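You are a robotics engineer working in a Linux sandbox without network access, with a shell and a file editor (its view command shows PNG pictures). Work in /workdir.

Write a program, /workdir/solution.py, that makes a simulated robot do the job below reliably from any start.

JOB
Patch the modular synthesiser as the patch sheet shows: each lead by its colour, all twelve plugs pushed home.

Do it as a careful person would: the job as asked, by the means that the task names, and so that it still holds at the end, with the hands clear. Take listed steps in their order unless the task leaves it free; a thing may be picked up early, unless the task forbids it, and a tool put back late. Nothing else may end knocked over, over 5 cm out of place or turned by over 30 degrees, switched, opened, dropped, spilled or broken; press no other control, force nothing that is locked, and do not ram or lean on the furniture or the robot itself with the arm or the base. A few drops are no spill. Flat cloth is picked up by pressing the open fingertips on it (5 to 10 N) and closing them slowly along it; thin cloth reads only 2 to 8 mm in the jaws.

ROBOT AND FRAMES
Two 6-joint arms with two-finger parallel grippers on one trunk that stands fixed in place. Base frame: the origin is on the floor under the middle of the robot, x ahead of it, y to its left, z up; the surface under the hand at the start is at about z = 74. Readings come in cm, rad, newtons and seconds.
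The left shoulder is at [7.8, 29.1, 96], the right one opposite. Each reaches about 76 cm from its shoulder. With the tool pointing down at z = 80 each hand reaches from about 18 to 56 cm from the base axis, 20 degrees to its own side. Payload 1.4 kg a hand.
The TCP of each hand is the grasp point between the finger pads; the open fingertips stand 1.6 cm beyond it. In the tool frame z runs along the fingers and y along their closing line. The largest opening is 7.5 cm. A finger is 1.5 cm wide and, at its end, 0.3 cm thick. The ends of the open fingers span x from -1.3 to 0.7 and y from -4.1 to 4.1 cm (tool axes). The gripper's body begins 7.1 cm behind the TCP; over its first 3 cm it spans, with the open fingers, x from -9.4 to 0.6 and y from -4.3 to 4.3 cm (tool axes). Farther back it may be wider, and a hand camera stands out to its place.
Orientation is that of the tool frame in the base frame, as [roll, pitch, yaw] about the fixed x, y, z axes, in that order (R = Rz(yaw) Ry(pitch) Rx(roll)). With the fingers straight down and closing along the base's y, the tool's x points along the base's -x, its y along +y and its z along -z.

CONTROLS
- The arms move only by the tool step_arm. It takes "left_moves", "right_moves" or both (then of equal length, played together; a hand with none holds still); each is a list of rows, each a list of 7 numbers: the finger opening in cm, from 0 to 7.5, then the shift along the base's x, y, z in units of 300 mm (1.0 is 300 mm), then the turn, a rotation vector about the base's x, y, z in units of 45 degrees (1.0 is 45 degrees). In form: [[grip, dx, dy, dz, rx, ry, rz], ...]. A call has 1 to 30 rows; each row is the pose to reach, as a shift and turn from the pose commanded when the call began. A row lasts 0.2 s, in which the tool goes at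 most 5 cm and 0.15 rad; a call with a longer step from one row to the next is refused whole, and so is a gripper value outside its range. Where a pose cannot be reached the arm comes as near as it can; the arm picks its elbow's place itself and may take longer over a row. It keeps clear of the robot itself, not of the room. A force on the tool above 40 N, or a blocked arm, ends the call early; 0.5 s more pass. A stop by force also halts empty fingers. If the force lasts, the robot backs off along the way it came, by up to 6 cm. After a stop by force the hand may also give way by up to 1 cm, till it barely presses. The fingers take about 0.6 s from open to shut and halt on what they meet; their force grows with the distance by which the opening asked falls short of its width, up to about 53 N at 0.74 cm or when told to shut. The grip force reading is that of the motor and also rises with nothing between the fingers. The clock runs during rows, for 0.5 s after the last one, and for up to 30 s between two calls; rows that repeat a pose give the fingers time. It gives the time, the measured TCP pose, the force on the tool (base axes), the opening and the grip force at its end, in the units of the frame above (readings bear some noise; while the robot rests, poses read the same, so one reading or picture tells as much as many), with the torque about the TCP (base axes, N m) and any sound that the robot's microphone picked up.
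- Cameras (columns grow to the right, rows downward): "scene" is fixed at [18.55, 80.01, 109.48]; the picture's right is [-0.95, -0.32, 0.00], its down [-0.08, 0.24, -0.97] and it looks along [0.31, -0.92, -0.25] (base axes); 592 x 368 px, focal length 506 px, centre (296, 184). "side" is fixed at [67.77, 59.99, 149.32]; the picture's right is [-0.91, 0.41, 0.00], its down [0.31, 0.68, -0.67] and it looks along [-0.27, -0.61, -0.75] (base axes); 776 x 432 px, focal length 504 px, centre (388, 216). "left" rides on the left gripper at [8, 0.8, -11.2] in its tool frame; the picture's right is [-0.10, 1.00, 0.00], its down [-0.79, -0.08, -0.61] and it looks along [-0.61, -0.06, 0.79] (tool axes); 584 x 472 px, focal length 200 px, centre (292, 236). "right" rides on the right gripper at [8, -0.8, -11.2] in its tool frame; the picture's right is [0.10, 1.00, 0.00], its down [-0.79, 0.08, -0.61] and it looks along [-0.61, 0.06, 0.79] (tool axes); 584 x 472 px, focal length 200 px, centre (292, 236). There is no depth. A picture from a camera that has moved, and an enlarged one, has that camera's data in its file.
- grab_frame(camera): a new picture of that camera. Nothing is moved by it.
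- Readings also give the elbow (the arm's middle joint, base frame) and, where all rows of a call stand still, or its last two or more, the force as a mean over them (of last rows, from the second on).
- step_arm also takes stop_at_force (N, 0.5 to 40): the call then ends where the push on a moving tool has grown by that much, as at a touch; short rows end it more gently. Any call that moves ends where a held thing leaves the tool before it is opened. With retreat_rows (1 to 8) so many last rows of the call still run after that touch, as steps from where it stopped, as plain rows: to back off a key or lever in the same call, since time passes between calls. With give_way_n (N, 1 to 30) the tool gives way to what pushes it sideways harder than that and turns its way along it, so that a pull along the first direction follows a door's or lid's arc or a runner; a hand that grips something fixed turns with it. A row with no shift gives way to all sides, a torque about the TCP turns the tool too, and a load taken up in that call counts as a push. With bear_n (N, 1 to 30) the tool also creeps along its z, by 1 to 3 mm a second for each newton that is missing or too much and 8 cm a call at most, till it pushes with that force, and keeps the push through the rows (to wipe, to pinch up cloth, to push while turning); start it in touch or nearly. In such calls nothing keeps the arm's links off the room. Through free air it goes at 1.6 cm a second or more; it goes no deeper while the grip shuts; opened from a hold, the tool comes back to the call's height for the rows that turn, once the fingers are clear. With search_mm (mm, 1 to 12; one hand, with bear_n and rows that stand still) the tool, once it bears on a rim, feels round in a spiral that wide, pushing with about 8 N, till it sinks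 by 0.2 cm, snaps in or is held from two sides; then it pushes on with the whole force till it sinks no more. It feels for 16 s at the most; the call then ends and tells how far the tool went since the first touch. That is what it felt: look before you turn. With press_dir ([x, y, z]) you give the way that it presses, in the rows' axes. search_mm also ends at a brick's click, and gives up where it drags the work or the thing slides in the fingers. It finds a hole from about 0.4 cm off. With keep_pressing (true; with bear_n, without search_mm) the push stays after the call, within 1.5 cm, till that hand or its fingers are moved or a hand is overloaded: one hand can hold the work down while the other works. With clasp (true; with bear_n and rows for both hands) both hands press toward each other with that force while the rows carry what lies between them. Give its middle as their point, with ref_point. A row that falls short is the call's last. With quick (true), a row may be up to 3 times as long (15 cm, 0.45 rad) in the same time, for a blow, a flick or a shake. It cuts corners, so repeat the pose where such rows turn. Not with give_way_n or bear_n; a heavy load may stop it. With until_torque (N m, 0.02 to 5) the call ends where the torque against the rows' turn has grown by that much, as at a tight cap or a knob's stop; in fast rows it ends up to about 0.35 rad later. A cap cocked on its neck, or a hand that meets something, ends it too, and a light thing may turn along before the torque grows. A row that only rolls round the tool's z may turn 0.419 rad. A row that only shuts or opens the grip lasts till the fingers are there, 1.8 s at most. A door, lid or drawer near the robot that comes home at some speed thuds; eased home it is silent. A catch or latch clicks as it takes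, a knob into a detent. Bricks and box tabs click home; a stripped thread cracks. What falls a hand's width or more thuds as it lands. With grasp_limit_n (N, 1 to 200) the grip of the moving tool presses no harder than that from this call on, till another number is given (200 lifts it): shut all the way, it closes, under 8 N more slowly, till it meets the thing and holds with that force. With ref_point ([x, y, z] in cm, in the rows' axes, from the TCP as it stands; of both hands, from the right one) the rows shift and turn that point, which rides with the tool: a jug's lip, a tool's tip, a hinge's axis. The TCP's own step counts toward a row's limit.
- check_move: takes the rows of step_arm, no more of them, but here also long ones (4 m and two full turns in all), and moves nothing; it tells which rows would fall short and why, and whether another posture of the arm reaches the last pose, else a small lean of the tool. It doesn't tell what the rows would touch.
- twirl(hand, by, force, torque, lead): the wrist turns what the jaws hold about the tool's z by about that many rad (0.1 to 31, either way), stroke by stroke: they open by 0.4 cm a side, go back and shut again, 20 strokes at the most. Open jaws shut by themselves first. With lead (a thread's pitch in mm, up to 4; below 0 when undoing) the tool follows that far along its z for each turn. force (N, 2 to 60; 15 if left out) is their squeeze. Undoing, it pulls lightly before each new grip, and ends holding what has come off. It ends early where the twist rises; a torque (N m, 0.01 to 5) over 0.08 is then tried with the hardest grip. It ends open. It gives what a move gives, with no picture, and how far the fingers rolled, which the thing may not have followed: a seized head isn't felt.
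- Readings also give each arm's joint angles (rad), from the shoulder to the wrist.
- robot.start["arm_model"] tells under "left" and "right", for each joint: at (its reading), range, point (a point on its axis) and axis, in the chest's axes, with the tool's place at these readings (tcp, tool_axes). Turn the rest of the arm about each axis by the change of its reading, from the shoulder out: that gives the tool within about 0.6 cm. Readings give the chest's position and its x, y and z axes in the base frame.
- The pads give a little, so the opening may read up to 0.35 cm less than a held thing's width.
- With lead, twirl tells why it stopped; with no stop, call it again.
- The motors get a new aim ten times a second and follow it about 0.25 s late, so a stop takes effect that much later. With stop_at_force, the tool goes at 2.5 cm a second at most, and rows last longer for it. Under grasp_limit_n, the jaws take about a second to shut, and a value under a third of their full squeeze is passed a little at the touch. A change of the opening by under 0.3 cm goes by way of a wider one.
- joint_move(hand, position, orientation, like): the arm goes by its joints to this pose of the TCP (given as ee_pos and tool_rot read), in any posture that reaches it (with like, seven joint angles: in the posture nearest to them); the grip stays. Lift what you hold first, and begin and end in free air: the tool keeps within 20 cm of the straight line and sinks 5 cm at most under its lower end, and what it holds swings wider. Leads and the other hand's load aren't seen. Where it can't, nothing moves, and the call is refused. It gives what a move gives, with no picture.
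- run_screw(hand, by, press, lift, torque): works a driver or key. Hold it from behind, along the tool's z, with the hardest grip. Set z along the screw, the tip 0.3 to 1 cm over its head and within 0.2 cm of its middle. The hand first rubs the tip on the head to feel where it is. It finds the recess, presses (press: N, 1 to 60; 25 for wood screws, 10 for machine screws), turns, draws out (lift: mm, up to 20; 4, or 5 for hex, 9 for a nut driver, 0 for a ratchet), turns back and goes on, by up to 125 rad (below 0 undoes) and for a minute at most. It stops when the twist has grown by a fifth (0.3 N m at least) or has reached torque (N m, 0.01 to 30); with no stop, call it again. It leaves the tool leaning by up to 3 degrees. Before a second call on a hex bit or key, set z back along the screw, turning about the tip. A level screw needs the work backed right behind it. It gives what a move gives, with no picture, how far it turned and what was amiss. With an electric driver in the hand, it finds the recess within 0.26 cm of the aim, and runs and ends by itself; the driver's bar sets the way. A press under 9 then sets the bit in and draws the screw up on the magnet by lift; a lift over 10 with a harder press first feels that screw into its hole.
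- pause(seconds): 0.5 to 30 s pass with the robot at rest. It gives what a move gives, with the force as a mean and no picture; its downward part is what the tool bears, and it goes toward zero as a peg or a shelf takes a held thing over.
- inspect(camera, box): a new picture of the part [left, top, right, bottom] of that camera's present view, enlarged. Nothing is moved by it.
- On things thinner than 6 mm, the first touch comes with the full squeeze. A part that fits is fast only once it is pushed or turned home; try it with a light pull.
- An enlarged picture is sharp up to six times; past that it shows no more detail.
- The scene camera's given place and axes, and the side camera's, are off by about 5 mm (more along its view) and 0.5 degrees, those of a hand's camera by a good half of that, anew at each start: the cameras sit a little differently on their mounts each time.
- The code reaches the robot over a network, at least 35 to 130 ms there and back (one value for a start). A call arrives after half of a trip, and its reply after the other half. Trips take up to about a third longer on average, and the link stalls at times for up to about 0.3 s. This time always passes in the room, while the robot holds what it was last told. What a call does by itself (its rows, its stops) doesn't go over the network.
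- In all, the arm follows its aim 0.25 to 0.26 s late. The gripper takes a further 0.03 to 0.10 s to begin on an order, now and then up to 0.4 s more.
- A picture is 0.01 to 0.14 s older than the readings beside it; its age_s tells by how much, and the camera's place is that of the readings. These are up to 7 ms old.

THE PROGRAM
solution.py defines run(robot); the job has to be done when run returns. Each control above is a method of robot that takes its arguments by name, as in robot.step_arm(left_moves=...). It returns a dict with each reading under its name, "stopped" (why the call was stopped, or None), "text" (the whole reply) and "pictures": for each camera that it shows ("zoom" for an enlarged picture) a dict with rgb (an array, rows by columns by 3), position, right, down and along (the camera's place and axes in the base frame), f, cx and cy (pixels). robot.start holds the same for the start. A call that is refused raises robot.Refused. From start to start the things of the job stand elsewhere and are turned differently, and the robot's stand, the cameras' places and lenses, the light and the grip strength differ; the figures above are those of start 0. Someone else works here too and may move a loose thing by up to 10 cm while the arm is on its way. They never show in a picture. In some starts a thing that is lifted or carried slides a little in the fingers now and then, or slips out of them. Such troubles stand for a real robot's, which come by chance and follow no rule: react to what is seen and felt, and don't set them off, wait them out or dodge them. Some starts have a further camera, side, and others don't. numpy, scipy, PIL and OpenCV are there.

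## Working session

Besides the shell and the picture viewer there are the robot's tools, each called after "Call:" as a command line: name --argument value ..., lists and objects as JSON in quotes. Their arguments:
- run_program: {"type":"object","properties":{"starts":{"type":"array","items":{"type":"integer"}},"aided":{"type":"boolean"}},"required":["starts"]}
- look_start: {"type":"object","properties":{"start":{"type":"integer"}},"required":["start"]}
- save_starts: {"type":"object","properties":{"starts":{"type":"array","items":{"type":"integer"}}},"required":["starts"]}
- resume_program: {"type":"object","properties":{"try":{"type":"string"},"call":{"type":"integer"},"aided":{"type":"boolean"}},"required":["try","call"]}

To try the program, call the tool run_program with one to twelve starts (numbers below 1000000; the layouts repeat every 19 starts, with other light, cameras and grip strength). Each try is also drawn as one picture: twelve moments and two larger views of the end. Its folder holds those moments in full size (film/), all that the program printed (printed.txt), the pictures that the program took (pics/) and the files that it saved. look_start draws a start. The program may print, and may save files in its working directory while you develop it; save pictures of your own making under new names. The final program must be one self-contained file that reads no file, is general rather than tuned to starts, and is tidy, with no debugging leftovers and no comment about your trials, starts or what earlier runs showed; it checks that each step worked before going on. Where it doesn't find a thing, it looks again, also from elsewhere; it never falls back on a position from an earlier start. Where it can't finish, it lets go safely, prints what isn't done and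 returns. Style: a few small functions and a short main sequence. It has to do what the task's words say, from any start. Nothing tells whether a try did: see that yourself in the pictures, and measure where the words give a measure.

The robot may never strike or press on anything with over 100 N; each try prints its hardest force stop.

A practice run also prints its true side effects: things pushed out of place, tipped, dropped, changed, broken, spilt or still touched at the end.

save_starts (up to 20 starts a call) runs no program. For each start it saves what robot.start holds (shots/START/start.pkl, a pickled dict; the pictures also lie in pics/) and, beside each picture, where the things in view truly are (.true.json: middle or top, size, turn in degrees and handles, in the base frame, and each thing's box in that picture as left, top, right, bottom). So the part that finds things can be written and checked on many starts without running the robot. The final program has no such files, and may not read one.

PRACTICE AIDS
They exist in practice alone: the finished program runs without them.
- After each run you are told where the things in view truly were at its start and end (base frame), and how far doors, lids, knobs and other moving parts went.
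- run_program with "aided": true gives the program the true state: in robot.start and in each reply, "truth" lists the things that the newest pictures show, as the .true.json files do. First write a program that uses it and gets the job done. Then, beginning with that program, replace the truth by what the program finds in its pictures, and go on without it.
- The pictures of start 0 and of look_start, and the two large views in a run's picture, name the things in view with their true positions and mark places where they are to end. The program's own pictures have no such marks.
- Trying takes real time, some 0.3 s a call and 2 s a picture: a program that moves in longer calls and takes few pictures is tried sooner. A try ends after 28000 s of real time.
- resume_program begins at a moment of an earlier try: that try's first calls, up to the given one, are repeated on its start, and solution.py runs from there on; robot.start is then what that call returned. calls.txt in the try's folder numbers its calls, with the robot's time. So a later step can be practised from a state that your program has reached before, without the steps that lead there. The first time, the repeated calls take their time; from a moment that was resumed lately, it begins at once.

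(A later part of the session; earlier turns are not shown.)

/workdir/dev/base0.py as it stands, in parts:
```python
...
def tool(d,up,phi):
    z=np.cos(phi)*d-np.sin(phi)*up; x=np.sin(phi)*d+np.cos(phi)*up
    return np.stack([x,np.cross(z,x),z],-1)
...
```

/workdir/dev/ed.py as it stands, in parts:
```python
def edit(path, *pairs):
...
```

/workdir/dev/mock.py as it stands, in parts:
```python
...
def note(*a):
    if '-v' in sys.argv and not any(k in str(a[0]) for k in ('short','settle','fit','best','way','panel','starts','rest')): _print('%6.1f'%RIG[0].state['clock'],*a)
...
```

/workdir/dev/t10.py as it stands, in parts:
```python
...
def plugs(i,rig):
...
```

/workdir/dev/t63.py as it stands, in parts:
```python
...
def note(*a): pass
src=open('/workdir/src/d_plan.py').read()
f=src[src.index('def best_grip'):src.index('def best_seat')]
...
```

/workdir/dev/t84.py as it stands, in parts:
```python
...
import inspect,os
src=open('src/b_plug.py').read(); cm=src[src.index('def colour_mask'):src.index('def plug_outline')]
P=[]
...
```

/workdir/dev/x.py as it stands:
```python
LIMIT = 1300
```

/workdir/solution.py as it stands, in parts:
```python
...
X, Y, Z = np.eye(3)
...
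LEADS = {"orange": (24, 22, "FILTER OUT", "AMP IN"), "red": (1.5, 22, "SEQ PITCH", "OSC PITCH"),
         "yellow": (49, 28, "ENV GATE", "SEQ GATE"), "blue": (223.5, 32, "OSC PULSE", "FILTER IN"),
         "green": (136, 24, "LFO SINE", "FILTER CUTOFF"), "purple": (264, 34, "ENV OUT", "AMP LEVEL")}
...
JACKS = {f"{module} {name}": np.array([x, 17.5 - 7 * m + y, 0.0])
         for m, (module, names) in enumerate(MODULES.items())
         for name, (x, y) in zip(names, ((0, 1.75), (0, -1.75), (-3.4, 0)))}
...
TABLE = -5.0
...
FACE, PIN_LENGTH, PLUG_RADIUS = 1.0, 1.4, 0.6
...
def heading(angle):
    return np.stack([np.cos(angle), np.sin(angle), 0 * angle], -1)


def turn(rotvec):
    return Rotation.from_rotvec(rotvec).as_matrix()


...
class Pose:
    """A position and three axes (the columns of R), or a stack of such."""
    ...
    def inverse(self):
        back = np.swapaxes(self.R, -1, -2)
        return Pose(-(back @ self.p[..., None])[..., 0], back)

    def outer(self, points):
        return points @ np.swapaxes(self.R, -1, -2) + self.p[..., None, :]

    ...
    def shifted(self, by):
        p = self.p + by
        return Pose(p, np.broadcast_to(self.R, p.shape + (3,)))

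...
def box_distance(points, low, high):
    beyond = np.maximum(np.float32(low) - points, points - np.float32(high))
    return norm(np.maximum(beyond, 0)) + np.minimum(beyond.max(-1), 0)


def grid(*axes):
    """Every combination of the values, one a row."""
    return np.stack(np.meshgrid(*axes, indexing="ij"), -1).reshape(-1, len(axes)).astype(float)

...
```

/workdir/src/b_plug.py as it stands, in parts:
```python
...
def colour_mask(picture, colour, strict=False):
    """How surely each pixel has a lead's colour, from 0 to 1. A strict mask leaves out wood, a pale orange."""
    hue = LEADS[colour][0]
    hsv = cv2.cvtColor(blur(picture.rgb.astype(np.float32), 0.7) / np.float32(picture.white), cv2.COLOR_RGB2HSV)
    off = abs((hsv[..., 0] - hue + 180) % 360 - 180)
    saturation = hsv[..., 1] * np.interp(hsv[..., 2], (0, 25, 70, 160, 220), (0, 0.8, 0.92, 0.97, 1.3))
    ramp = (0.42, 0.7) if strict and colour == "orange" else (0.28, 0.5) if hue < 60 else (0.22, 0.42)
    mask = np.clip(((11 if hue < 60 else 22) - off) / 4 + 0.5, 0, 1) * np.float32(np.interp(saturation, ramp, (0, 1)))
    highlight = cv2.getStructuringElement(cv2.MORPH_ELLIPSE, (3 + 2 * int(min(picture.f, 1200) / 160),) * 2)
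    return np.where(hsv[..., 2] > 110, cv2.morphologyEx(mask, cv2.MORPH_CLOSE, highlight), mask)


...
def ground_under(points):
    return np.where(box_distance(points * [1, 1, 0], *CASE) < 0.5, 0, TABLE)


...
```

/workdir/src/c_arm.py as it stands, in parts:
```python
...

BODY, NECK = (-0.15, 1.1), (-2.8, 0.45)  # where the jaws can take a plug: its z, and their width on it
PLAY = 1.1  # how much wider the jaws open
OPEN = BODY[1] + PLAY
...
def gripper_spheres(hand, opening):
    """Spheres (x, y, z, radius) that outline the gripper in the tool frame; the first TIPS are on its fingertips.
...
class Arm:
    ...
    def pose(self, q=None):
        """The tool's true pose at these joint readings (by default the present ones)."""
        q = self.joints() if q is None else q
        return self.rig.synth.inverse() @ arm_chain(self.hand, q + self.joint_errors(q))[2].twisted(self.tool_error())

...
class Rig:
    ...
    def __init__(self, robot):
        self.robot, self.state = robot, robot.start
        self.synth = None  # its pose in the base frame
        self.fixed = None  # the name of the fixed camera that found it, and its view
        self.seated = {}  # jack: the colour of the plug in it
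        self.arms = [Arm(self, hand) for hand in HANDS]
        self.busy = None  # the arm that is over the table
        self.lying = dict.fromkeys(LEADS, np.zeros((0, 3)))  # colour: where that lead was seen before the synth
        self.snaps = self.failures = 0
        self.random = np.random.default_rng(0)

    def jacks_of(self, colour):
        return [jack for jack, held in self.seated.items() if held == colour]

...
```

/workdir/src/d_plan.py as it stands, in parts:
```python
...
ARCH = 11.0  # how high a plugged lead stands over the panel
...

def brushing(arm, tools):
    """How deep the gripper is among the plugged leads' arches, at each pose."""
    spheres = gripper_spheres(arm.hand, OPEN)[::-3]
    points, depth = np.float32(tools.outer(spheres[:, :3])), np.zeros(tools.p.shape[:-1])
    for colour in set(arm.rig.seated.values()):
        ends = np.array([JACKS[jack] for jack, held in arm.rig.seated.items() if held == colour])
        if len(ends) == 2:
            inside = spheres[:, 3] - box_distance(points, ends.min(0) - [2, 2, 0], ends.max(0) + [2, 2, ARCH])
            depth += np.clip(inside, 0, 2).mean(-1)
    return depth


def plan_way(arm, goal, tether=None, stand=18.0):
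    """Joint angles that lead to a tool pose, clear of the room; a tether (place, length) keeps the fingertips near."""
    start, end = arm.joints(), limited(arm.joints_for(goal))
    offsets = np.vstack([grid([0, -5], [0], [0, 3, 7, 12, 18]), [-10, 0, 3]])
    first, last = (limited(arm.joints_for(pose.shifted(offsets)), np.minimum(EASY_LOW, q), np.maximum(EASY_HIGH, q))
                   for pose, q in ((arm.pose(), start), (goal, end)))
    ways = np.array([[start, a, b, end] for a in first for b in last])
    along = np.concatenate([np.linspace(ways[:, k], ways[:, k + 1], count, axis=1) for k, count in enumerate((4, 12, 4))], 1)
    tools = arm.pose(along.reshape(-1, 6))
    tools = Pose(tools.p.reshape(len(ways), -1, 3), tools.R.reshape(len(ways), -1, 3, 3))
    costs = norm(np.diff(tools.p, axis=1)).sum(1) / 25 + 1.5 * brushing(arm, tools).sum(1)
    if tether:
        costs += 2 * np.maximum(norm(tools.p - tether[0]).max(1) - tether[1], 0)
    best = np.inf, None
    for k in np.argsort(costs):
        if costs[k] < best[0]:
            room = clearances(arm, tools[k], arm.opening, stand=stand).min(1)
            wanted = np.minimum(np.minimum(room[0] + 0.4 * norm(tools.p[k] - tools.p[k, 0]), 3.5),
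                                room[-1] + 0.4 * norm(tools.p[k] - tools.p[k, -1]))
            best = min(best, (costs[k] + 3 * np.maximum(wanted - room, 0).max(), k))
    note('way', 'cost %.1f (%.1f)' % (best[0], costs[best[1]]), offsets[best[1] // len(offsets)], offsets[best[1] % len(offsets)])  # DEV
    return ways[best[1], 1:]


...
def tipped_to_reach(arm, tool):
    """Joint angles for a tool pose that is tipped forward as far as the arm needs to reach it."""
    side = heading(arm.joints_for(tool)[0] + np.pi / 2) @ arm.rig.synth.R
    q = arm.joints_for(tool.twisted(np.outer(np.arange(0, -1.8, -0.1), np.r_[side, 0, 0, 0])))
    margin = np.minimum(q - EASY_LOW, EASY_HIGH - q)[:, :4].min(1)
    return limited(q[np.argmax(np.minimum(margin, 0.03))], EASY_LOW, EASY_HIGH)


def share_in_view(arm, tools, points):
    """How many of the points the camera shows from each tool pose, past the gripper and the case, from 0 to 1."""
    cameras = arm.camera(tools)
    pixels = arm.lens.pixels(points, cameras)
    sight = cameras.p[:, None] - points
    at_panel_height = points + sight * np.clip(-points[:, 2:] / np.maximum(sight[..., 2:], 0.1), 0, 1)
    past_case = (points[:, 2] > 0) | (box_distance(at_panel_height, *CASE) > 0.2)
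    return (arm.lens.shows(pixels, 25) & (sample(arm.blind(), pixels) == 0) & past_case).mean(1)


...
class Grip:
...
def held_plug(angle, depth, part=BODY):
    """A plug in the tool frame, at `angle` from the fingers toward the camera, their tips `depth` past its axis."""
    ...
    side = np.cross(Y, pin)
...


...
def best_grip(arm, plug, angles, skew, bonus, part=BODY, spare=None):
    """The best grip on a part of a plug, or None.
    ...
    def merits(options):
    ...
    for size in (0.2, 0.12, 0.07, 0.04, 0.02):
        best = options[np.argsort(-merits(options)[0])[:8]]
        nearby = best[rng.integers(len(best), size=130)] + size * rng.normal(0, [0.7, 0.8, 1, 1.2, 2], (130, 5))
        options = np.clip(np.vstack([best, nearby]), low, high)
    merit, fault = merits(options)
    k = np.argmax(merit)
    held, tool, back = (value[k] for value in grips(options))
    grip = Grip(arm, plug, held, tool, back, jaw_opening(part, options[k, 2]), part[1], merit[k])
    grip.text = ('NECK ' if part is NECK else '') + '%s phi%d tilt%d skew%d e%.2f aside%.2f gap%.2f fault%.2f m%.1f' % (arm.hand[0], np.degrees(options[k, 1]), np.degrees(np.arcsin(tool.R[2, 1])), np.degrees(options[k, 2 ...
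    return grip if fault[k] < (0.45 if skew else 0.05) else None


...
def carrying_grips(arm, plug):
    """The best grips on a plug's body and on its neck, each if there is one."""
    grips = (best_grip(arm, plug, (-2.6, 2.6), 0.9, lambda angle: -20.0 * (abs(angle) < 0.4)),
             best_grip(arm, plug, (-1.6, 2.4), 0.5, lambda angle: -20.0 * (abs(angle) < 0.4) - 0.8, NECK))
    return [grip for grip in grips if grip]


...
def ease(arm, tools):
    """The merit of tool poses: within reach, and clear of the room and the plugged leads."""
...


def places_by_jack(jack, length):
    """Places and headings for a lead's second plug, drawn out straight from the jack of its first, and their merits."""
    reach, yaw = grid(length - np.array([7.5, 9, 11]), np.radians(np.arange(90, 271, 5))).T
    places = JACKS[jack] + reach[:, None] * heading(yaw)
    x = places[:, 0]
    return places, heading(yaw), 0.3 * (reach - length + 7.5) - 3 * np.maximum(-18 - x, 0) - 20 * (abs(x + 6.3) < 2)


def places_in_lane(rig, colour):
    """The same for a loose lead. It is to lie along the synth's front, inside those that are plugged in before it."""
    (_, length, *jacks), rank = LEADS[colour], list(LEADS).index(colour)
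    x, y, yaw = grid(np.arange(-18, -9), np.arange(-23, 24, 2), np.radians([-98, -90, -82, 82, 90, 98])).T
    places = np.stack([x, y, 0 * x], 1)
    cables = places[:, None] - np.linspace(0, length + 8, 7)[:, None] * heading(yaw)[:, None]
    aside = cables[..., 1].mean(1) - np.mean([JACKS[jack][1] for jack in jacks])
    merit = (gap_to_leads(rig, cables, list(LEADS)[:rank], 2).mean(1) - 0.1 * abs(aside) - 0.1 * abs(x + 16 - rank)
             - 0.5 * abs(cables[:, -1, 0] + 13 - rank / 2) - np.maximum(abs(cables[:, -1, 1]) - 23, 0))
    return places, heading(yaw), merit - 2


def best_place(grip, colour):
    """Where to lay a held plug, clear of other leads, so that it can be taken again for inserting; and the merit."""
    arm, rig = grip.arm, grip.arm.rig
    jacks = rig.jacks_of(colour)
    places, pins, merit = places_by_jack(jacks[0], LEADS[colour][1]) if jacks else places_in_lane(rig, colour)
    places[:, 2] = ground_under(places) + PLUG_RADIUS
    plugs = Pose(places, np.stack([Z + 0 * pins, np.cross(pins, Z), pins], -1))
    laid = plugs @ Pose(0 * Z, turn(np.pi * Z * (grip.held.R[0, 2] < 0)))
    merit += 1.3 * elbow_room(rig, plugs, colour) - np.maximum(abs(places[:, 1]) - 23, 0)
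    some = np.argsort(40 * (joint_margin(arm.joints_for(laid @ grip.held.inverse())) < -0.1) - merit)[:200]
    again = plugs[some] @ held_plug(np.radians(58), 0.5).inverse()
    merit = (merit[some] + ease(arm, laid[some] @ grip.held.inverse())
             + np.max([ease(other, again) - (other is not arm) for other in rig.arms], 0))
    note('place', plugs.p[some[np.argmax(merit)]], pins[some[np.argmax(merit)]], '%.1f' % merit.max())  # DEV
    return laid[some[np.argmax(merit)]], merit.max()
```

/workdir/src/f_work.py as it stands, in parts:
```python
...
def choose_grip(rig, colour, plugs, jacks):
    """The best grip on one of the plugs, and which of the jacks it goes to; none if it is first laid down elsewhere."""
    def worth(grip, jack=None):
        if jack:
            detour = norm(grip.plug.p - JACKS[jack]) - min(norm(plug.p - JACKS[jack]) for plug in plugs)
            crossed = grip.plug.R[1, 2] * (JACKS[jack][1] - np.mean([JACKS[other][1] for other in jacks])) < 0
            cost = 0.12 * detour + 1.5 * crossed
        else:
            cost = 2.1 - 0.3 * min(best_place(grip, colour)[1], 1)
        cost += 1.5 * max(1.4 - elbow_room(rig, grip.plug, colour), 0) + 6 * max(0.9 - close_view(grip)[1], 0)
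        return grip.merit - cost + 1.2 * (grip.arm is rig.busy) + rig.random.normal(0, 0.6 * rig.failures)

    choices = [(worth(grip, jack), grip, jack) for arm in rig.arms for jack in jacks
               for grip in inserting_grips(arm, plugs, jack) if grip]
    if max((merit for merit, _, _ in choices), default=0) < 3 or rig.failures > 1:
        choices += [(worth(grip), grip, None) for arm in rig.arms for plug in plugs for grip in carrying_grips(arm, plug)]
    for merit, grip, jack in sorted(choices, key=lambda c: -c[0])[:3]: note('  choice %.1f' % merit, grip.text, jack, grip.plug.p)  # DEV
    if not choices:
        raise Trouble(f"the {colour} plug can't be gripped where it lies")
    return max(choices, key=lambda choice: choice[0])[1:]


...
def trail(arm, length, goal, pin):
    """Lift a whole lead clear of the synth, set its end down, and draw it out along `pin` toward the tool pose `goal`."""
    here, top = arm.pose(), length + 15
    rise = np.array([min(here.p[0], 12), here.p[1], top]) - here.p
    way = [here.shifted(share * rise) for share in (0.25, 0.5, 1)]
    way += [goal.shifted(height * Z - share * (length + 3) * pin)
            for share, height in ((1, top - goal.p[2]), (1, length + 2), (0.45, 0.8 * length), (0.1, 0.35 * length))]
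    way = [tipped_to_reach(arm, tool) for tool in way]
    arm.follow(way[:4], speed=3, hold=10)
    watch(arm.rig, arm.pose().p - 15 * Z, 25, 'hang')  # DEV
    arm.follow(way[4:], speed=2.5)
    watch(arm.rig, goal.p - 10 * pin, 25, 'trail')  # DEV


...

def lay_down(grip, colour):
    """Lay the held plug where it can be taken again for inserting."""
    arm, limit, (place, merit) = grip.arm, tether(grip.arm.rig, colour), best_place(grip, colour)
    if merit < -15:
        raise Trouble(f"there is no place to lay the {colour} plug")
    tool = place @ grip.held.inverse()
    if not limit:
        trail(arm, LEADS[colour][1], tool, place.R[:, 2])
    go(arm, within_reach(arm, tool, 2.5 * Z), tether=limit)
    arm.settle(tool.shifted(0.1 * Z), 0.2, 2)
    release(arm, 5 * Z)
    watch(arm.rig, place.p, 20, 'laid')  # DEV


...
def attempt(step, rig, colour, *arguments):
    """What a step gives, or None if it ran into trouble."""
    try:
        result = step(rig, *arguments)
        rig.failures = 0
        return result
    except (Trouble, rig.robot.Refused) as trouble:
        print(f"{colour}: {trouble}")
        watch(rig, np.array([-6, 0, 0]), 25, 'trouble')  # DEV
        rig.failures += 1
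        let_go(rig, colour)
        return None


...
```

```bash
cd /workdir; cp -r src old/src_020; cat > dev/p1.py <<'E'
exec(open('/workdir/dev/ed.py').read())
edit('b_plug.py', ('(0.42, 0.7) if strict','(0.42, 0.62) if strict'))
edit('c_arm.py', ('''BODY, NECK = (-0.15, 1.1), (-2.8, 0.45)  # where''','''BODY, NECK, PIN = (-0.15, 1.1), (-2.8, 0.45), (2.0, 0.35)  # where'''))
edit('d_plan.py',
(('def brushing','def plan_way'),'''def brushing(arm, tools):
    """How deep the gripper is among the plugged leads' arches, at each pose. The camera may hook one and counts most."""
    spheres = gripper_spheres(arm.hand, OPEN)
    spheres = np.vstack([spheres[-3:] + [0, 0, 0, 1], spheres[-4::-3]])
    weights = np.r_[0.5, 0.5, 0.5, np.full(len(spheres) - 3, 1 / len(spheres))]
    points, depth = np.float32(tools.outer(spheres[:, :3])), np.zeros(tools.p.shape[:-1])
    for colour in LEADS:
        ends = np.array([JACKS[jack] for jack in arm.rig.jacks_of(colour)])
        if len(ends) == 2:
            inside = spheres[:, 3] - box_distance(points, ends.min(0) - [2, 2, 0], ends.max(0) + [2, 2, ARCH])
            depth += np.clip(inside, 0, 2) @ weights
    return depth


'''),
('''def share_in_view''','''def dangling(arm, tool):
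    """Joint angles near a tool pose, at which the held lead hangs down where it would from that pose."""
    bend, aim = arm.grip.held.outer(-8 * Z[None]), tool
    for _ in range(2):
        aim = aim.shifted((tool.outer(bend) - arm.pose(tipped_to_reach(arm, aim)).outer(bend))[0] * [1, 1, 0])
    return tipped_to_reach(arm, aim)


def share_in_view'''),
('''('NECK ' if part is NECK else '')''','''('NECK ' if part is NECK else 'PIN ' if part is PIN else '')'''),
('''    """The best grips on a plug's body and on its neck, each if there is one."""''','''    """The best grips on a plug's body, on its neck and on its pin, each if there is one."""'''),
(''' - 0.8, NECK))''',''' - 0.8, NECK),
             best_grip(arm, plug, (2.0, 2.6), 0.4, lambda angle: 0 * angle - 1.8, PIN))'''),
(('def places_by_jack','def places_in_lane'),'''def places_by_jack(jack, length):
    """Places on the table and headings for a lead's second plug, drawn out from the first one's jack; their merits."""
    reach, yaw, bend = grid(length - np.array([7, 9, 11]), np.radians(np.arange(100, 261, 5)), np.arange(-2, 3) * 0.35).T
    places = JACKS[jack] + reach[:, None] * heading(yaw)
    merit = np.interp(places[:, 0], (-26, -18.5, -10, -9), (-20, 0, -1.5, -20))
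    return places, heading(yaw + bend), merit + 0.3 * (reach - length + 7) - 1.5 * abs(bend)


'''),
('''np.radians([-98, -90, -82, 82, 90, 98])).T''','''np.radians(np.r_[-98:-81:4, 82:99:4])).T'''),
('''cables[:, -1, 0] + 13 - rank / 2)''','''cables[:, -1, 0] + 13 - 0.75 * rank)'''),
('''    places[:, 2] = ground_under(places) + PLUG_RADIUS
''','''    places[:, 2] = TABLE + PLUG_RADIUS
'''),
(('    again = plugs[some] @','    note(\'place\''),'''    regrips = [Pose(0 * Z, turn(roll * Z)) @ held_plug(angle, 0.5).inverse() for angle, roll in grid([1, 1.18], [-0.2, 0, 0.2])]
    again = [ease(other, plugs[some] @ regrip) - (other is not arm) for other in rig.arms for regrip in regrips]
    merit = merit[some] + ease(arm, laid[some] @ grip.held.inverse()) + np.max(again, 0)
    merit += rig.random.normal(0, 0.3 * rig.carries, len(merit))
'''))
edit('c_arm.py', ('''        self.snaps = self.failures = 0
''','''        self.snaps = 0  # how many plugs have been heard to snap in
        self.failures = self.carries = 0  # how many steps in a row have failed, or only laid a plug elsewhere
'''))
edit('f_work.py',
('''            cost = 2.1 - 0.3 * min''','''            cost = 2.1 + rig.carries - 0.3 * min'''),
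('''default=0) < 3 or rig''','''default=0) < 3.8 or rig'''),
('''    way = [tipped_to_reach(arm, tool) for tool in way]
''','''    way = [tipped_to_reach(arm, tool) for tool in way[:3]] + [dangling(arm, tool) for tool in way[3:]]
'''),
('''        lay_down(grip, colour)
    return len(rig.jacks_of(colour)) == 2''','''        lay_down(grip, colour)
    rig.carries = 0 if jack else rig.carries + 1
    return len(rig.jacks_of(colour)) == 2'''),
('''            break
    rig.failures = 0
''','''            break
    rig.failures = rig.carries = 0
'''))
E
python3 dev/p1.py && bash dev/b.sh dev/x.py && python3 dev/undef.py solution.py; time python3 dev/mock.py 0 2 | grep -v COLLISION
```

```text
undefined set() unused {'run', '__matmul__', '_', '__init__', '__getitem__', 'SWING'}
#### layout 0
588 All twelve plugs are home.
cpu 41 clock 588
#### layout 2
524 All twelve plugs are home.
cpu 31 clock 524
real	1m13.150s
user	1m7.369s
sys	0m2.677s
```

Call:
run_program --starts '[107,108,109,110,111,112,113,114,116,133,135,115]' --aided true

```text
start 107: the program ran to its end; ended at 700 s after 531 calls; force stops 0; side effects: none; picture: runs/021_start107/film.png
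truly, at the start (base frame, cm): red patch lead middle [32.9, -10.4, 74.3]; red plug middle [32.7, 2.8, 74.6], turned 1.0 degrees; red plug middle [33.0, -23.5, 74.6], turned -180.0 degrees; yellow patch lead middle [36.9, -3.5, 74.3]; yellow plug middle [37.2, 12.7, 74.6], turned 179.0 degrees; yellow plug middle [36.8, -19.7, 74.6], turned 0.0 degrees; blue patch lead middle [40.3, -4.1, 74.3]; blue plug middle [40.4, 14.1, 74.6], turned 180.0 degrees; blue plug middle [40.4, -22.3, 74.6], turned 0.0 degrees; green patch lead middle [71.4, -0.1, 74.3]; green plug middle [71.8, 14.1, 74.6], turned -1.0 degrees; green plug middle [71.0, -14.3, 74.6], turned 178.0 degrees; purple patch lead middle [43.3, -4.7, 74.3]; purple plug middle [43.3, 14.5, 74.6], turned 179.0 degrees; purple plug middle [43.3, -23.9, 74.6], turned 1.0 degrees; orange patch lead middle [67.9, 5.9, 74.3]
truly, at the end (base frame, cm): red patch lead middle [53.8, 5.7, 87.1]; red plug middle [53.6, 9.1, 80.0], turned 4.0 degrees; red plug middle [53.5, 5.5, 80.0], turned 127.0 degrees; yellow patch lead middle [53.0, 3.9, 88.3]; yellow plug middle [50.3, 11.0, 80.0], turned 1.0 degrees; yellow plug middle [53.2, -1.4, 80.0], turned 100.0 degrees; blue patch lead middle [53.4, -7.0, 89.0]; blue plug middle [53.3, 2.1, 80.0], turned 1.0 degrees; blue plug middle [52.7, -15.4, 80.0], turned 125.0 degrees; green patch lead middle [50.7, -12.1, 87.5]; green plug middle [49.5, -10.0, 80.1], turned -14.0 degrees; green plug middle [49.3, -17.0, 80.1], turned -150.0 degrees; purple patch lead middle [50.4, -12.7, 89.0]; purple plug middle [49.7, -3.0, 80.1], turned 39.0 degrees; purple plug middle [49.0, -24.0, 80.1], turned -158.0 degrees; orange patch lead middle [52.2, -20.0, 87.4]
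166 orange: the jaws didn't close on the plug alone
225 orange: the jaws didn't close on the plug alone
700 All twelve plugs are home.

start 108: the program ran to its end; ended at 1300 s after 904 calls; force stops 0; side effects: sy green a on the floor; sy green b on the floor; picture: runs/021_start108/film.png
truly, at the start (base frame, cm): red patch lead middle [29.9, 24.9, 74.3]; red plug middle [20.9, 34.6, 74.6], turned 43.0 degrees; red plug middle [38.8, 15.1, 74.6], turned -138.0 degrees; yellow patch lead middle [34.9, 24.9, 74.3]; yellow plug middle [23.6, 36.5, 74.6], turned -136.0 degrees; yellow plug middle [46.3, 13.4, 74.6], turned 45.0 degrees; blue patch lead middle [38.5, 25.6, 74.3]; blue plug middle [25.7, 38.5, 74.6], turned -135.0 degrees; blue plug middle [51.4, 12.8, 74.6], turned 45.0 degrees; green patch lead middle [58.2, 48.3, 74.3]; green plug middle [48.1, 58.3, 74.6], turned 45.0 degrees; green plug middle [68.2, 38.2, 74.6], turned -135.0 degrees; purple patch lead middle [41.0, 27.3, 74.3]; purple plug middle [27.4, 40.9, 74.6], turned -136.0 degrees; purple plug middle [54.6, 13.8, 74.6], turned 46.0 degrees; orange patch lead middle [60.5, 40.8, 74.3]
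truly, at the end (base frame, cm): red patch lead middle [55.3, 27.9, 87.5]; red plug middle [53.6, 28.7, 80.0], turned -48.0 degrees; red plug middle [56.2, 26.4, 80.1], turned -44.0 degrees; yellow patch lead middle [39.9, 31.8, 80.8]; yellow plug middle [25.7, 33.8, 74.8], turned -88.0 degrees; yellow plug middle [50.0, 27.3, 80.1], turned 23.0 degrees; blue patch lead middle [40.2, 26.1, 74.3]; blue plug middle [26.2, 37.8, 74.6], turned 154.0 degrees; blue plug middle [53.7, 13.9, 74.6], turned -146.0 degrees; green patch lead middle [42.5, -15.2, 0.4]; green plug middle [45.7, -5.3, 0.6], turned -169.0 degrees; green plug middle [36.4, -10.2, 0.6], turned -179.0 degrees; purple patch lead middle [41.5, 27.3, 74.3]; purple plug middle [27.7, 40.6, 74.6], turned -142.0 degrees; purple plug middle [56.5, 15.4, 74.6], turned 64.0 degrees; orange patch lead middle [47.3, 11.4, 74.6]
221 orange: FILTER OUT isn't in view
362 orange: FILTER OUT isn't in view
411 orange: FILTER OUT isn't in view
617 yellow: the hand's camera doesn't show the panel
668 yellow: the hand's camera doesn't show the panel
709 yellow: the jaws didn't close on the plug alone
879 yellow: the jaws didn't close on the plug alone
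912 yellow: the jaws didn't close on the plug alone
955 yellow: the yellow plug isn't where it was seen
1012 yellow: the yellow plug isn't where it was seen
1038 blue: there is no place to lay the blue plug
1061 blue: there is no place to lay the blue plug
1098 blue: the jaws didn't close on the plug alone
1119 blue: there is no place to lay the blue plug
1146 green: the jaws didn't close on the plug alone
1177 green: the jaws didn't close on the plug alone
1266 green: no loose green plug is in view

start 109: the program ran to its end; ended at 1194 s after 898 calls; force stops 1, the hardest at 40 N; side effects: none; picture: runs/021_start109/film.png
truly, at the start (base frame, cm): red patch lead middle [34.0, -12.8, 74.3]; red plug middle [34.1, 0.4, 74.6], turned 0.0 degrees; red plug middle [33.7, -26.0, 74.6], turned 179.0 degrees; yellow patch lead middle [36.2, 4.3, 74.3]; yellow plug middle [35.6, 20.5, 74.6], turned -178.0 degrees; yellow plug middle [36.9, -11.9, 74.6], turned 3.0 degrees; blue patch lead middle [38.7, -4.5, 74.3]; blue plug middle [39.5, 13.7, 74.6], turned 178.0 degrees; blue plug middle [37.9, -22.7, 74.6], turned -2.0 degrees; green patch lead middle [70.7, 2.1, 74.3]; green plug middle [70.7, 16.3, 74.6], turned 0.0 degrees; green plug middle [70.6, -12.1, 74.6], turned 179.0 degrees; purple patch lead middle [41.4, 1.3, 74.3]; purple plug middle [40.1, 20.4, 74.6], turned -175.0 degrees; purple plug middle [42.9, -17.9, 74.6], turned 4.0 degrees; orange patch lead middle [66.3, 3.0, 74.3]
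truly, at the end (base frame, cm): red patch lead middle [54.4, 8.9, 86.4]; red plug middle [53.6, 13.1, 80.0], turned -13.0 degrees; red plug middle [53.5, 9.5, 80.0], turned 170.0 degrees; yellow patch lead middle [52.6, 8.0, 88.4]; yellow plug middle [50.3, 14.9, 80.0], turned 2.0 degrees; yellow plug middle [53.3, 2.5, 80.0], turned 153.0 degrees; blue patch lead middle [53.6, -1.9, 88.9]; blue plug middle [53.4, 6.0, 80.0], turned 73.0 degrees; blue plug middle [52.8, -11.5, 80.0], turned 171.0 degrees; green patch lead middle [48.3, -8.8, 87.5]; green plug middle [49.6, -6.1, 80.0], turned -124.0 degrees; green plug middle [49.3, -13.1, 80.0], turned -111.0 degrees; purple patch lead middle [50.9, -7.9, 87.4]; purple plug middle [49.8, 0.9, 80.0], turned -11.0 degrees; purple plug middle [49.1, -20.1, 80.0], turned -115.0 degrees; orange patch lead middle [53.3, -18.4, 86.6]
360 red: the jaws didn't close on the plug alone
379 red: no loose red plug is in view
407 red: no loose red plug is in view
439 red: no loose red plug is in view
713 green: the jaws didn't close on the plug alone
735 green: no loose green plug is in view
761 green: no loose green plug is in view
788 green: no loose green plug is in view
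1194 All twelve plugs are home.

start 110: the program ran to its end; ended at 1301 s after 928 calls; force stops 1, the hardest at 40 N; side effects: sy purple b is still touched; picture: runs/021_start110/film.png
truly, at the start (base frame, cm): red patch lead middle [33.4, -8.0, 74.3]; red plug middle [33.8, 5.2, 74.6], turned -2.0 degrees; red plug middle [32.8, -21.2, 74.6], turned 178.0 degrees; yellow patch lead middle [36.4, -7.1, 74.3]; yellow plug middle [37.1, 9.1, 74.6], turned 177.0 degrees; yellow plug middle [35.9, -23.3, 74.6], turned -2.0 degrees; blue patch lead middle [40.3, -9.1, 74.3]; blue plug middle [40.4, 9.1, 74.6], turned 180.0 degrees; blue plug middle [40.4, -27.3, 74.6], turned 0.0 degrees; green patch lead middle [71.0, -6.5, 74.3]; green plug middle [70.8, 7.7, 74.6], turned 1.0 degrees; green plug middle [71.1, -20.7, 74.6], turned -180.0 degrees; purple patch lead middle [43.9, -13.9, 74.3]; purple plug middle [43.3, 5.3, 74.6], turned -180.0 degrees; purple plug middle [44.5, -33.1, 74.6], turned 3.0 degrees; orange patch lead middle [67.6, -6.4, 74.3]
truly, at the end (base frame, cm): red patch lead middle [56.1, -13.7, 87.3]; red plug middle [55.3, -13.1, 80.0], turned 62.0 degrees; red plug middle [55.6, -16.6, 80.0], turned -179.0 degrees; yellow patch lead middle [54.5, -16.3, 88.3]; yellow plug middle [51.7, -11.7, 80.0], turned 71.0 degrees; yellow plug middle [56.3, -23.6, 80.0], turned -176.0 degrees; blue patch lead middle [43.9, -35.9, 75.2]; blue plug middle [42.1, -18.8, 74.6], turned -10.0 degrees; blue plug middle [47.7, -49.9, 74.9], turned -42.0 degrees; green patch lead middle [57.6, -34.4, 77.8]; green plug middle [48.4, -38.9, 74.7], turned 66.0 degrees; green plug middle [58.9, -21.8, 79.6], turned 7.0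 degrees; purple patch lead middle [48.3, -24.8, 79.2]; purple plug middle [45.4, -7.0, 74.6], turned 14.0 degrees; purple plug middle [45.7, -40.3, 80.0], turned -151.0 degrees; orange patch lead middle [47.6, -32.1, 74.6]
39 orange: the hand's camera doesn't show the panel
76 orange: the orange plug isn't where it was seen
134 orange: the jaws didn't close on the plug alone
163 orange: the hand's camera doesn't show the panel
191 orange: the orange plug isn't where it was seen
287 orange: AMP IN isn't in view
335 orange: the right arm was held up on its way
376 orange: FILTER OUT isn't in view
428 orange: FILTER OUT isn't in view
637 blue: FILTER IN isn't in view
692 blue: FILTER IN isn't in view
846 blue: FILTER IN isn't in view
935 blue: the jaws didn't close on the plug alone
1109 green: the jaws didn't close on the plug alone
1194 green: the jaws didn't close on the plug alone
1230 green: the hand's camera doesn't show the panel
1260 green: no loose green plug is in view
1282 green: no loose green plug is in view

start 111: the program ran to its end; ended at 1059 s after 748 calls; force stops 0; side effects: none; picture: runs/021_start111/film.png
truly, at the start (base frame, cm): red patch lead middle [36.7, 17.4, 74.3]; red plug middle [27.4, 26.8, 74.6], turned 45.0 degrees; red plug middle [45.8, 7.9, 74.6], turned -136.0 degrees; yellow patch lead middle [37.2, 22.2, 74.3]; yellow plug middle [25.7, 33.5, 74.6], turned -135.0 degrees; yellow plug middle [48.9, 11.0, 74.6], turned 46.0 degrees; blue patch lead middle [42.9, 19.7, 74.3]; blue plug middle [30.4, 33.0, 74.6], turned -137.0 degrees; blue plug middle [55.4, 6.5, 74.6], turned 44.0 degrees; green patch lead middle [57.1, 49.8, 74.3]; green plug middle [47.1, 59.9, 74.6], turned 45.0 degrees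; green plug middle [67.0, 39.6, 74.6], turned -136.0 degrees; purple patch lead middle [41.8, 25.6, 74.3]; purple plug middle [28.4, 39.4, 74.6], turned -137.0 degrees; purple plug middle [55.2, 11.8, 74.6], turned 45.0 degrees; orange patch lead middle [62.5, 39.0, 74.3]
truly, at the end (base frame, cm): red patch lead middle [46.2, 38.3, 87.0]; red plug middle [43.3, 40.1, 80.0], turned 52.0 degrees; red plug middle [45.8, 37.6, 80.0], turned 168.0 degrees; yellow patch lead middle [46.5, 36.2, 88.4]; yellow plug middle [39.7, 38.9, 80.0], turned 42.0 degrees; yellow plug middle [50.8, 32.7, 80.0], turned -180.0 degrees; blue patch lead middle [55.2, 28.7, 89.0]; blue plug middle [48.3, 35.1, 80.0], turned 49.0 degrees; blue plug middle [60.7, 22.8, 80.0], turned 160.0 degrees; green patch lead middle [57.3, 20.0, 87.2]; green plug middle [54.6, 24.1, 80.1], turned -90.0 degrees; green plug middle [59.5, 19.1, 80.0], turned -18.0 degrees; purple patch lead middle [56.8, 23.4, 88.2]; purple plug middle [49.6, 29.0, 80.0], turned 46.0 degrees; purple plug middle [64.4, 14.2, 80.0], turned -130.0 degrees; orange patch lead middle [65.8, 18.6, 87.1]
629 green: the jaws didn't close on the plug alone
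751 green: the jaws didn't close on the plug alone
842 green: the jaws didn't close on the plug alone
1059 All twelve plugs are home.

start 112: the program ran to its end; ended at 756 s after 559 calls; force stops 0; side effects: none; picture: runs/021_start112/film.png
truly, at the start (base frame, cm): red patch lead middle [33.0, -17.5, 74.3]; red plug middle [32.7, -4.3, 74.6], turned 2.0 degrees; red plug middle [33.2, -30.7, 74.6], turned -179.0 degrees; yellow patch lead middle [36.3, -13.5, 74.3]; yellow plug middle [36.5, 2.7, 74.6], turned 179.0 degrees; yellow plug middle [36.3, -29.7, 74.6], turned 0.0 degrees; blue patch lead middle [39.8, -19.7, 74.3]; blue plug middle [39.6, -1.5, 74.6], turned -180.0 degrees; blue plug middle [40.1, -37.9, 74.6], turned 1.0 degrees; green patch lead middle [70.3, -12.0, 74.3]; green plug middle [70.2, 2.2, 74.6], turned 0.0 degrees; green plug middle [70.2, -26.2, 74.6], turned 180.0 degrees; purple patch lead middle [42.9, -15.1, 74.3]; purple plug middle [42.7, 4.1, 74.6], turned 179.0 degrees; purple plug middle [43.1, -34.3, 74.6], turned 2.0 degrees; orange patch lead middle [67.1, -18.5, 74.3]
truly, at the end (base frame, cm): red patch lead middle [53.0, -1.2, 87.1]; red plug middle [52.5, 1.9, 80.0], turned 9.0 degrees; red plug middle [52.4, -1.6, 80.0], turned 119.0 degrees; yellow patch lead middle [51.6, -1.8, 88.4]; yellow plug middle [49.1, 3.8, 80.0], turned 38.0 degrees; yellow plug middle [52.2, -8.6, 80.0], turned -176.0 degrees; blue patch lead middle [52.8, -13.1, 89.0]; blue plug middle [52.3, -5.1, 80.1], turned 61.0 degrees; blue plug middle [51.9, -22.6, 80.0], turned 171.0 degrees; green patch lead middle [45.8, -22.1, 85.2]; green plug middle [48.6, -17.2, 80.1], turned -111.0 degrees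; green plug middle [48.5, -24.3, 80.0], turned -105.0 degrees; purple patch lead middle [48.8, -18.9, 85.3]; purple plug middle [48.7, -10.2, 80.1], turned 26.0 degrees; purple plug middle [48.3, -31.2, 80.0], turned -157.0 degrees; orange patch lead middle [52.9, -26.2, 87.0]
756 All twelve plugs are home.

start 113: the program ran to its end; ended at 1181 s after 842 calls; force stops 0; side effects: none; picture: runs/021_start113/film.png
truly, at the start (base frame, cm): red patch lead middle [34.8, -1.3, 74.3]; red plug middle [34.9, 11.9, 74.6], turned 0.0 degrees; red plug middle [34.4, -14.5, 74.6], turned 178.0 degrees; yellow patch lead middle [35.2, 12.3, 74.3]; yellow plug middle [33.2, 28.3, 74.6], turned -173.0 degrees; yellow plug middle [37.3, -3.8, 74.6], turned 8.0 degrees; blue patch lead middle [39.1, 6.0, 74.3]; blue plug middle [39.1, 24.2, 74.6], turned 180.0 degrees; blue plug middle [39.2, -12.2, 74.6], turned 1.0 degrees; green patch lead middle [69.0, 15.4, 74.3]; green plug middle [66.3, 29.4, 74.6], turned 13.0 degrees; green plug middle [70.5, 1.3, 74.6], turned -178.0 degrees; purple patch lead middle [43.5, 7.4, 74.3]; purple plug middle [43.7, 26.6, 74.6], turned 178.0 degrees; purple plug middle [43.3, -11.8, 74.6], turned 0.0 degrees; orange patch lead middle [68.5, -1.9, 74.3]
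truly, at the end (base frame, cm): red patch lead middle [54.7, 20.4, 87.3]; red plug middle [54.2, 21.2, 80.0], turned 71.0 degrees; red plug middle [54.3, 17.7, 80.0], turned 177.0 degrees; yellow patch lead middle [53.6, 15.9, 88.3]; yellow plug middle [50.8, 22.9, 80.0], turned 2.0 degrees; yellow plug middle [54.5, 10.7, 80.0], turned 113.0 degrees; blue patch lead middle [54.8, 5.5, 89.1]; blue plug middle [54.4, 14.2, 80.0], turned 21.0 degrees; blue plug middle [54.8, -3.3, 80.0], turned 179.0 degrees; green patch lead middle [51.6, -0.3, 87.3]; green plug middle [51.3, 1.9, 80.0], turned -92.0 degrees; green plug middle [51.5, -5.2, 80.0], turned -117.0 degrees; purple patch lead middle [52.2, 0.6, 86.6]; purple plug middle [51.1, 8.9, 80.0], turned 40.0 degrees; purple plug middle [51.6, -12.1, 80.0], turned -171.0 degrees; orange patch lead middle [55.3, -7.2, 87.2]
633 blue: the jaws didn't close on the plug alone
654 blue: no loose blue plug is in view
684 blue: no loose blue plug is in view
714 blue: no loose blue plug is in view
744 green: the jaws didn't close on the plug alone
763 green: the jaws didn't close on the plug alone
915 green: the right arm was held up on its way
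1180 All twelve plugs are home.

start 114: the program ran to its end; ended at 877 s after 609 calls; force stops 0; side effects: none; picture: runs/021_start114/film.png
truly, at the start (base frame, cm): red patch lead middle [33.1, 4.4, 74.3]; red plug middle [33.0, 17.6, 74.6], turned 1.0 degrees; red plug middle [33.1, -8.8, 74.6], turned 180.0 degrees; yellow patch lead middle [36.3, -0.7, 74.3]; yellow plug middle [37.4, 15.4, 74.6], turned 176.0 degrees; yellow plug middle [35.4, -16.9, 74.6], turned -3.0 degrees; blue patch lead middle [39.9, 3.8, 74.3]; blue plug middle [39.6, 22.0, 74.6], turned -179.0 degrees; blue plug middle [40.4, -14.4, 74.6], turned 2.0 degrees; green patch lead middle [70.3, 8.0, 74.3]; green plug middle [70.2, 22.2, 74.6], turned 0.0 degrees; green plug middle [70.2, -6.2, 74.6], turned 180.0 degrees; purple patch lead middle [44.5, 6.2, 74.3]; purple plug middle [44.9, 25.4, 74.6], turned 177.0 degrees; purple plug middle [44.1, -13.0, 74.6], turned 0.0 degrees; orange patch lead middle [65.2, 2.6, 74.3]
truly, at the end (base frame, cm): red patch lead middle [55.2, 23.0, 87.1]; red plug middle [53.8, 23.8, 80.0], turned 70.0 degrees; red plug middle [53.8, 20.2, 80.0], turned -163.0 degrees; yellow patch lead middle [53.1, 18.6, 88.4]; yellow plug middle [50.4, 25.5, 80.1], turned 8.0 degrees; yellow plug middle [53.8, 13.2, 80.0], turned 103.0 degrees; blue patch lead middle [54.3, 8.7, 89.0]; blue plug middle [53.8, 16.8, 80.0], turned 58.0 degrees; blue plug middle [53.9, -0.8, 80.0], turned 170.0 degrees; green patch lead middle [50.3, 1.2, 87.9]; green plug middle [50.4, 4.5, 80.0], turned -88.0 degrees; green plug middle [50.5, -2.5, 80.0], turned -112.0 degrees; purple patch lead middle [51.3, 1.9, 88.9]; purple plug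 middle [50.4, 11.5, 80.0], turned 33.0 degrees; purple plug middle [50.5, -9.5, 80.1], turned -162.0 degrees; orange patch lead middle [54.4, -7.1, 87.2]
58 orange: the jaws didn't close on the plug alone
112 orange: the jaws didn't close on the plug alone
150 orange: the jaws didn't close on the plug alone
877 All twelve plugs are home.

start 116: the program ran to its end; ended at 859 s after 592 calls; force stops 0; side effects: none; picture: runs/021_start116/film.png
truly, at the start (base frame, cm): red patch lead middle [33.9, 19.8, 74.3]; red plug middle [24.5, 29.1, 74.6], turned 46.0 degrees; red plug middle [43.2, 10.5, 74.6], turned -135.0 degrees; yellow patch lead middle [32.3, 27.0, 74.3]; yellow plug middle [21.1, 38.7, 74.6], turned -136.0 degrees; yellow plug middle [43.6, 15.4, 74.6], turned 44.0 degrees; blue patch lead middle [34.9, 29.2, 74.3]; blue plug middle [22.1, 42.1, 74.6], turned -135.0 degrees; blue plug middle [47.9, 16.3, 74.6], turned 45.0 degrees; green patch lead middle [54.6, 51.8, 74.3]; green plug middle [44.5, 61.8, 74.6], turned 45.0 degrees; green plug middle [64.6, 41.7, 74.6], turned -135.0 degrees; purple patch lead middle [37.5, 30.8, 74.3]; purple plug middle [23.9, 44.4, 74.6], turned -136.0 degrees; purple plug middle [51.1, 17.3, 74.6], turned 46.0 degrees; orange patch lead middle [54.0, 48.2, 74.3]
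truly, at the end (base frame, cm): red patch lead middle [39.4, 47.9, 87.0]; red plug middle [36.7, 49.9, 80.0], turned 55.0 degrees; red plug middle [39.0, 47.3, 80.0], turned 172.0 degrees; yellow patch lead middle [40.2, 45.8, 88.0]; yellow plug middle [33.0, 49.0, 80.0], turned 62.0 degrees; yellow plug middle [43.6, 42.0, 80.0], turned -149.0 degrees; blue patch lead middle [48.0, 38.0, 89.0]; blue plug middle [41.3, 44.6, 80.0], turned 44.0 degrees; blue plug middle [52.8, 31.4, 80.0], turned 144.0 degrees; green patch lead middle [50.7, 29.4, 87.3]; green plug middle [46.8, 33.2, 80.0], turned -89.0 degrees; green plug middle [51.4, 27.9, 80.0], turned -112.0 degrees; purple patch lead middle [50.0, 31.1, 89.0]; purple plug middle [42.1, 38.4, 80.0], turned 56.0 degrees; purple plug middle [56.0, 22.6, 80.0], turned 153.0 degrees; orange patch lead middle [58.2, 27.2, 86.9]
859 All twelve plugs are home.

start 133: the program ran to its end; ended at 950 s after 692 calls; force stops 1, the hardest at 40 N; side effects: none; picture: runs/021_start133/film.png
truly, at the start (base frame, cm): red patch lead middle [33.1, 4.4, 74.3]; red plug middle [33.0, 17.6, 74.6], turned 1.0 degrees; red plug middle [33.1, -8.8, 74.6], turned 180.0 degrees; yellow patch lead middle [36.3, -0.7, 74.3]; yellow plug middle [37.4, 15.4, 74.6], turned 176.0 degrees; yellow plug middle [35.4, -16.9, 74.6], turned -3.0 degrees; blue patch lead middle [39.9, 3.8, 74.3]; blue plug middle [39.6, 22.0, 74.6], turned -179.0 degrees; blue plug middle [40.4, -14.4, 74.6], turned 2.0 degrees; green patch lead middle [70.3, 8.0, 74.3]; green plug middle [70.2, 22.2, 74.6], turned 0.0 degrees; green plug middle [70.2, -6.2, 74.6], turned 180.0 degrees; purple patch lead middle [44.5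, 6.2, 74.3]; purple plug middle [44.9, 25.4, 74.6], turned 177.0 degrees; purple plug middle [44.1, -13.0, 74.6], turned 0.0 degrees; orange patch lead middle [65.2, 2.6, 74.3]
truly, at the end (base frame, cm): red patch lead middle [54.4, 20.2, 86.9]; red plug middle [53.9, 23.8, 80.1], turned 1.0 degrees; red plug middle [53.9, 20.3, 80.0], turned 129.0 degrees; yellow patch lead middle [53.4, 18.7, 88.3]; yellow plug middle [50.4, 25.5, 80.0], turned 2.0 degrees; yellow plug middle [53.9, 13.3, 80.0], turned 120.0 degrees; blue patch lead middle [54.7, 8.7, 89.0]; blue plug middle [53.9, 16.8, 80.0], turned 58.0 degrees; blue plug middle [54.1, -0.7, 80.0], turned -180.0 degrees; green patch lead middle [50.4, 1.2, 87.9]; green plug middle [50.6, 4.5, 80.0], turned -89.0 degrees; green plug middle [50.7, -2.5, 80.0], turned -104.0 degrees; purple patch lead middle [51.4, 1.9, 89.0]; purple plug middle [50.5, 11.5, 80.0], turned 40.0 degrees; purple plug middle [50.7, -9.5, 80.1], turned -163.0 degrees; orange patch lead middle [55.1, -7.3, 87.0]
42 orange: the jaws didn't close on the plug alone
67 orange: the jaws didn't close on the plug alone
287 orange: the jaws didn't close on the plug alone
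950 All twelve plugs are home.

start 135: the program ran to its end; ended at 763 s after 571 calls; force stops 0; side effects: none; picture: runs/021_start135/film.png
truly, at the start (base frame, cm): red patch lead middle [33.9, 19.8, 74.3]; red plug middle [24.5, 29.1, 74.6], turned 46.0 degrees; red plug middle [43.2, 10.5, 74.6], turned -135.0 degrees; yellow patch lead middle [32.3, 27.0, 74.3]; yellow plug middle [21.1, 38.7, 74.6], turned -136.0 degrees; yellow plug middle [43.6, 15.4, 74.6], turned 44.0 degrees; blue patch lead middle [34.9, 29.2, 74.3]; blue plug middle [22.1, 42.1, 74.6], turned -135.0 degrees; blue plug middle [47.9, 16.3, 74.6], turned 45.0 degrees; green patch lead middle [54.6, 51.8, 74.3]; green plug middle [44.5, 61.8, 74.6], turned 45.0 degrees; green plug middle [64.6, 41.7, 74.6], turned -135.0 degrees; purple patch lead middle [37.5, 30.8, 74.3]; purple plug middle [23.9, 44.4, 74.6], turned -136.0 degrees; purple plug middle [51.1, 17.3, 74.6], turned 46.0 degrees; orange patch lead middle [54.0, 48.2, 74.3]
truly, at the end (base frame, cm): red patch lead middle [39.5, 47.8, 86.8]; red plug middle [36.7, 49.9, 80.0], turned 59.0 degrees; red plug middle [39.0, 47.2, 80.1], turned 162.0 degrees; yellow patch lead middle [39.5, 46.1, 88.4]; yellow plug middle [33.0, 49.0, 80.0], turned 68.0 degrees; yellow plug middle [43.6, 42.0, 80.0], turned -152.0 degrees; blue patch lead middle [47.9, 37.7, 89.0]; blue plug middle [41.3, 44.6, 80.0], turned 47.0 degrees; blue plug middle [52.8, 31.4, 80.0], turned 133.0 degrees; green patch lead middle [50.3, 28.3, 86.8]; green plug middle [46.8, 33.2, 80.0], turned -75.0 degrees; green plug middle [51.4, 27.9, 80.0], turned -64.0 degrees; purple patch lead middle [49.8, 31.0, 89.0];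 purple plug middle [42.2, 38.4, 80.0], turned 65.0 degrees; purple plug middle [55.9, 22.6, 80.0], turned 161.0 degrees; orange patch lead middle [57.8, 27.3, 87.2]
439 green: the green plug isn't where it was seen
764 All twelve plugs are home.

start 115: the program ran to its end; ended at 833 s after 582 calls; force stops 0; side effects: none; picture: runs/021_start115/film.png
truly, at the start (base frame, cm): red patch lead middle [32.8, -8.7, 74.3]; red plug middle [32.3, 4.4, 74.6], turned 2.0 degrees; red plug middle [33.2, -21.9, 74.6], turned -178.0 degrees; yellow patch lead middle [36.4, -3.0, 74.3]; yellow plug middle [35.8, 13.2, 74.6], turned -178.0 degrees; yellow plug middle [37.2, -19.2, 74.6], turned 3.0 degrees; blue patch lead middle [40.3, -4.1, 74.3]; blue plug middle [40.4, 14.1, 74.6], turned 180.0 degrees; blue plug middle [40.4, -22.3, 74.6], turned 0.0 degrees; green patch lead middle [70.9, 2.2, 74.3]; green plug middle [70.3, 16.4, 74.6], turned 2.0 degrees; green plug middle [71.2, -12.0, 74.6], turned -179.0 degrees; purple patch lead middle [43.3, -4.7, 74.3]; purple plug middle [43.3, 14.5, 74.6], turned 179.0 degrees; purple plug middle [43.3, -23.9, 74.6], turned 1.0 degrees; orange patch lead middle [68.3, -7.5, 74.3]
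truly, at the end (base frame, cm): red patch lead middle [53.3, 9.2, 87.0]; red plug middle [52.5, 12.7, 80.1], turned 15.0 degrees; red plug middle [52.9, 9.1, 80.0], turned 130.0 degrees; yellow patch lead middle [52.5, 7.5, 88.4]; yellow plug middle [48.9, 14.0, 80.0], turned 3.0 degrees; yellow plug middle [53.7, 2.2, 80.0], turned 132.0 degrees; blue patch lead middle [54.8, -2.1, 88.9]; blue plug middle [53.3, 5.7, 80.0], turned 71.0 degrees; blue plug middle [55.3, -11.7, 80.0], turned 173.0 degrees; green patch lead middle [49.9, -10.8, 86.3]; green plug middle [51.3, -6.9, 80.0], turned -72.0 degrees; green plug middle [52.1, -13.8, 80.1], turned -101.0 degrees; purple patch lead middle [51.6, -8.2, 86.5]; purple plug middle [50.5, 0.1, 80.1], turned 59.0 degrees; purple plug middle [52.9, -20.8, 80.0], turned -176.0 degrees; orange patch lead middle [57.5, -16.0, 87.1]
164 orange: the jaws didn't close on the plug alone
179 orange: the right arm was held up on its way
833 All twelve plugs are home.
```

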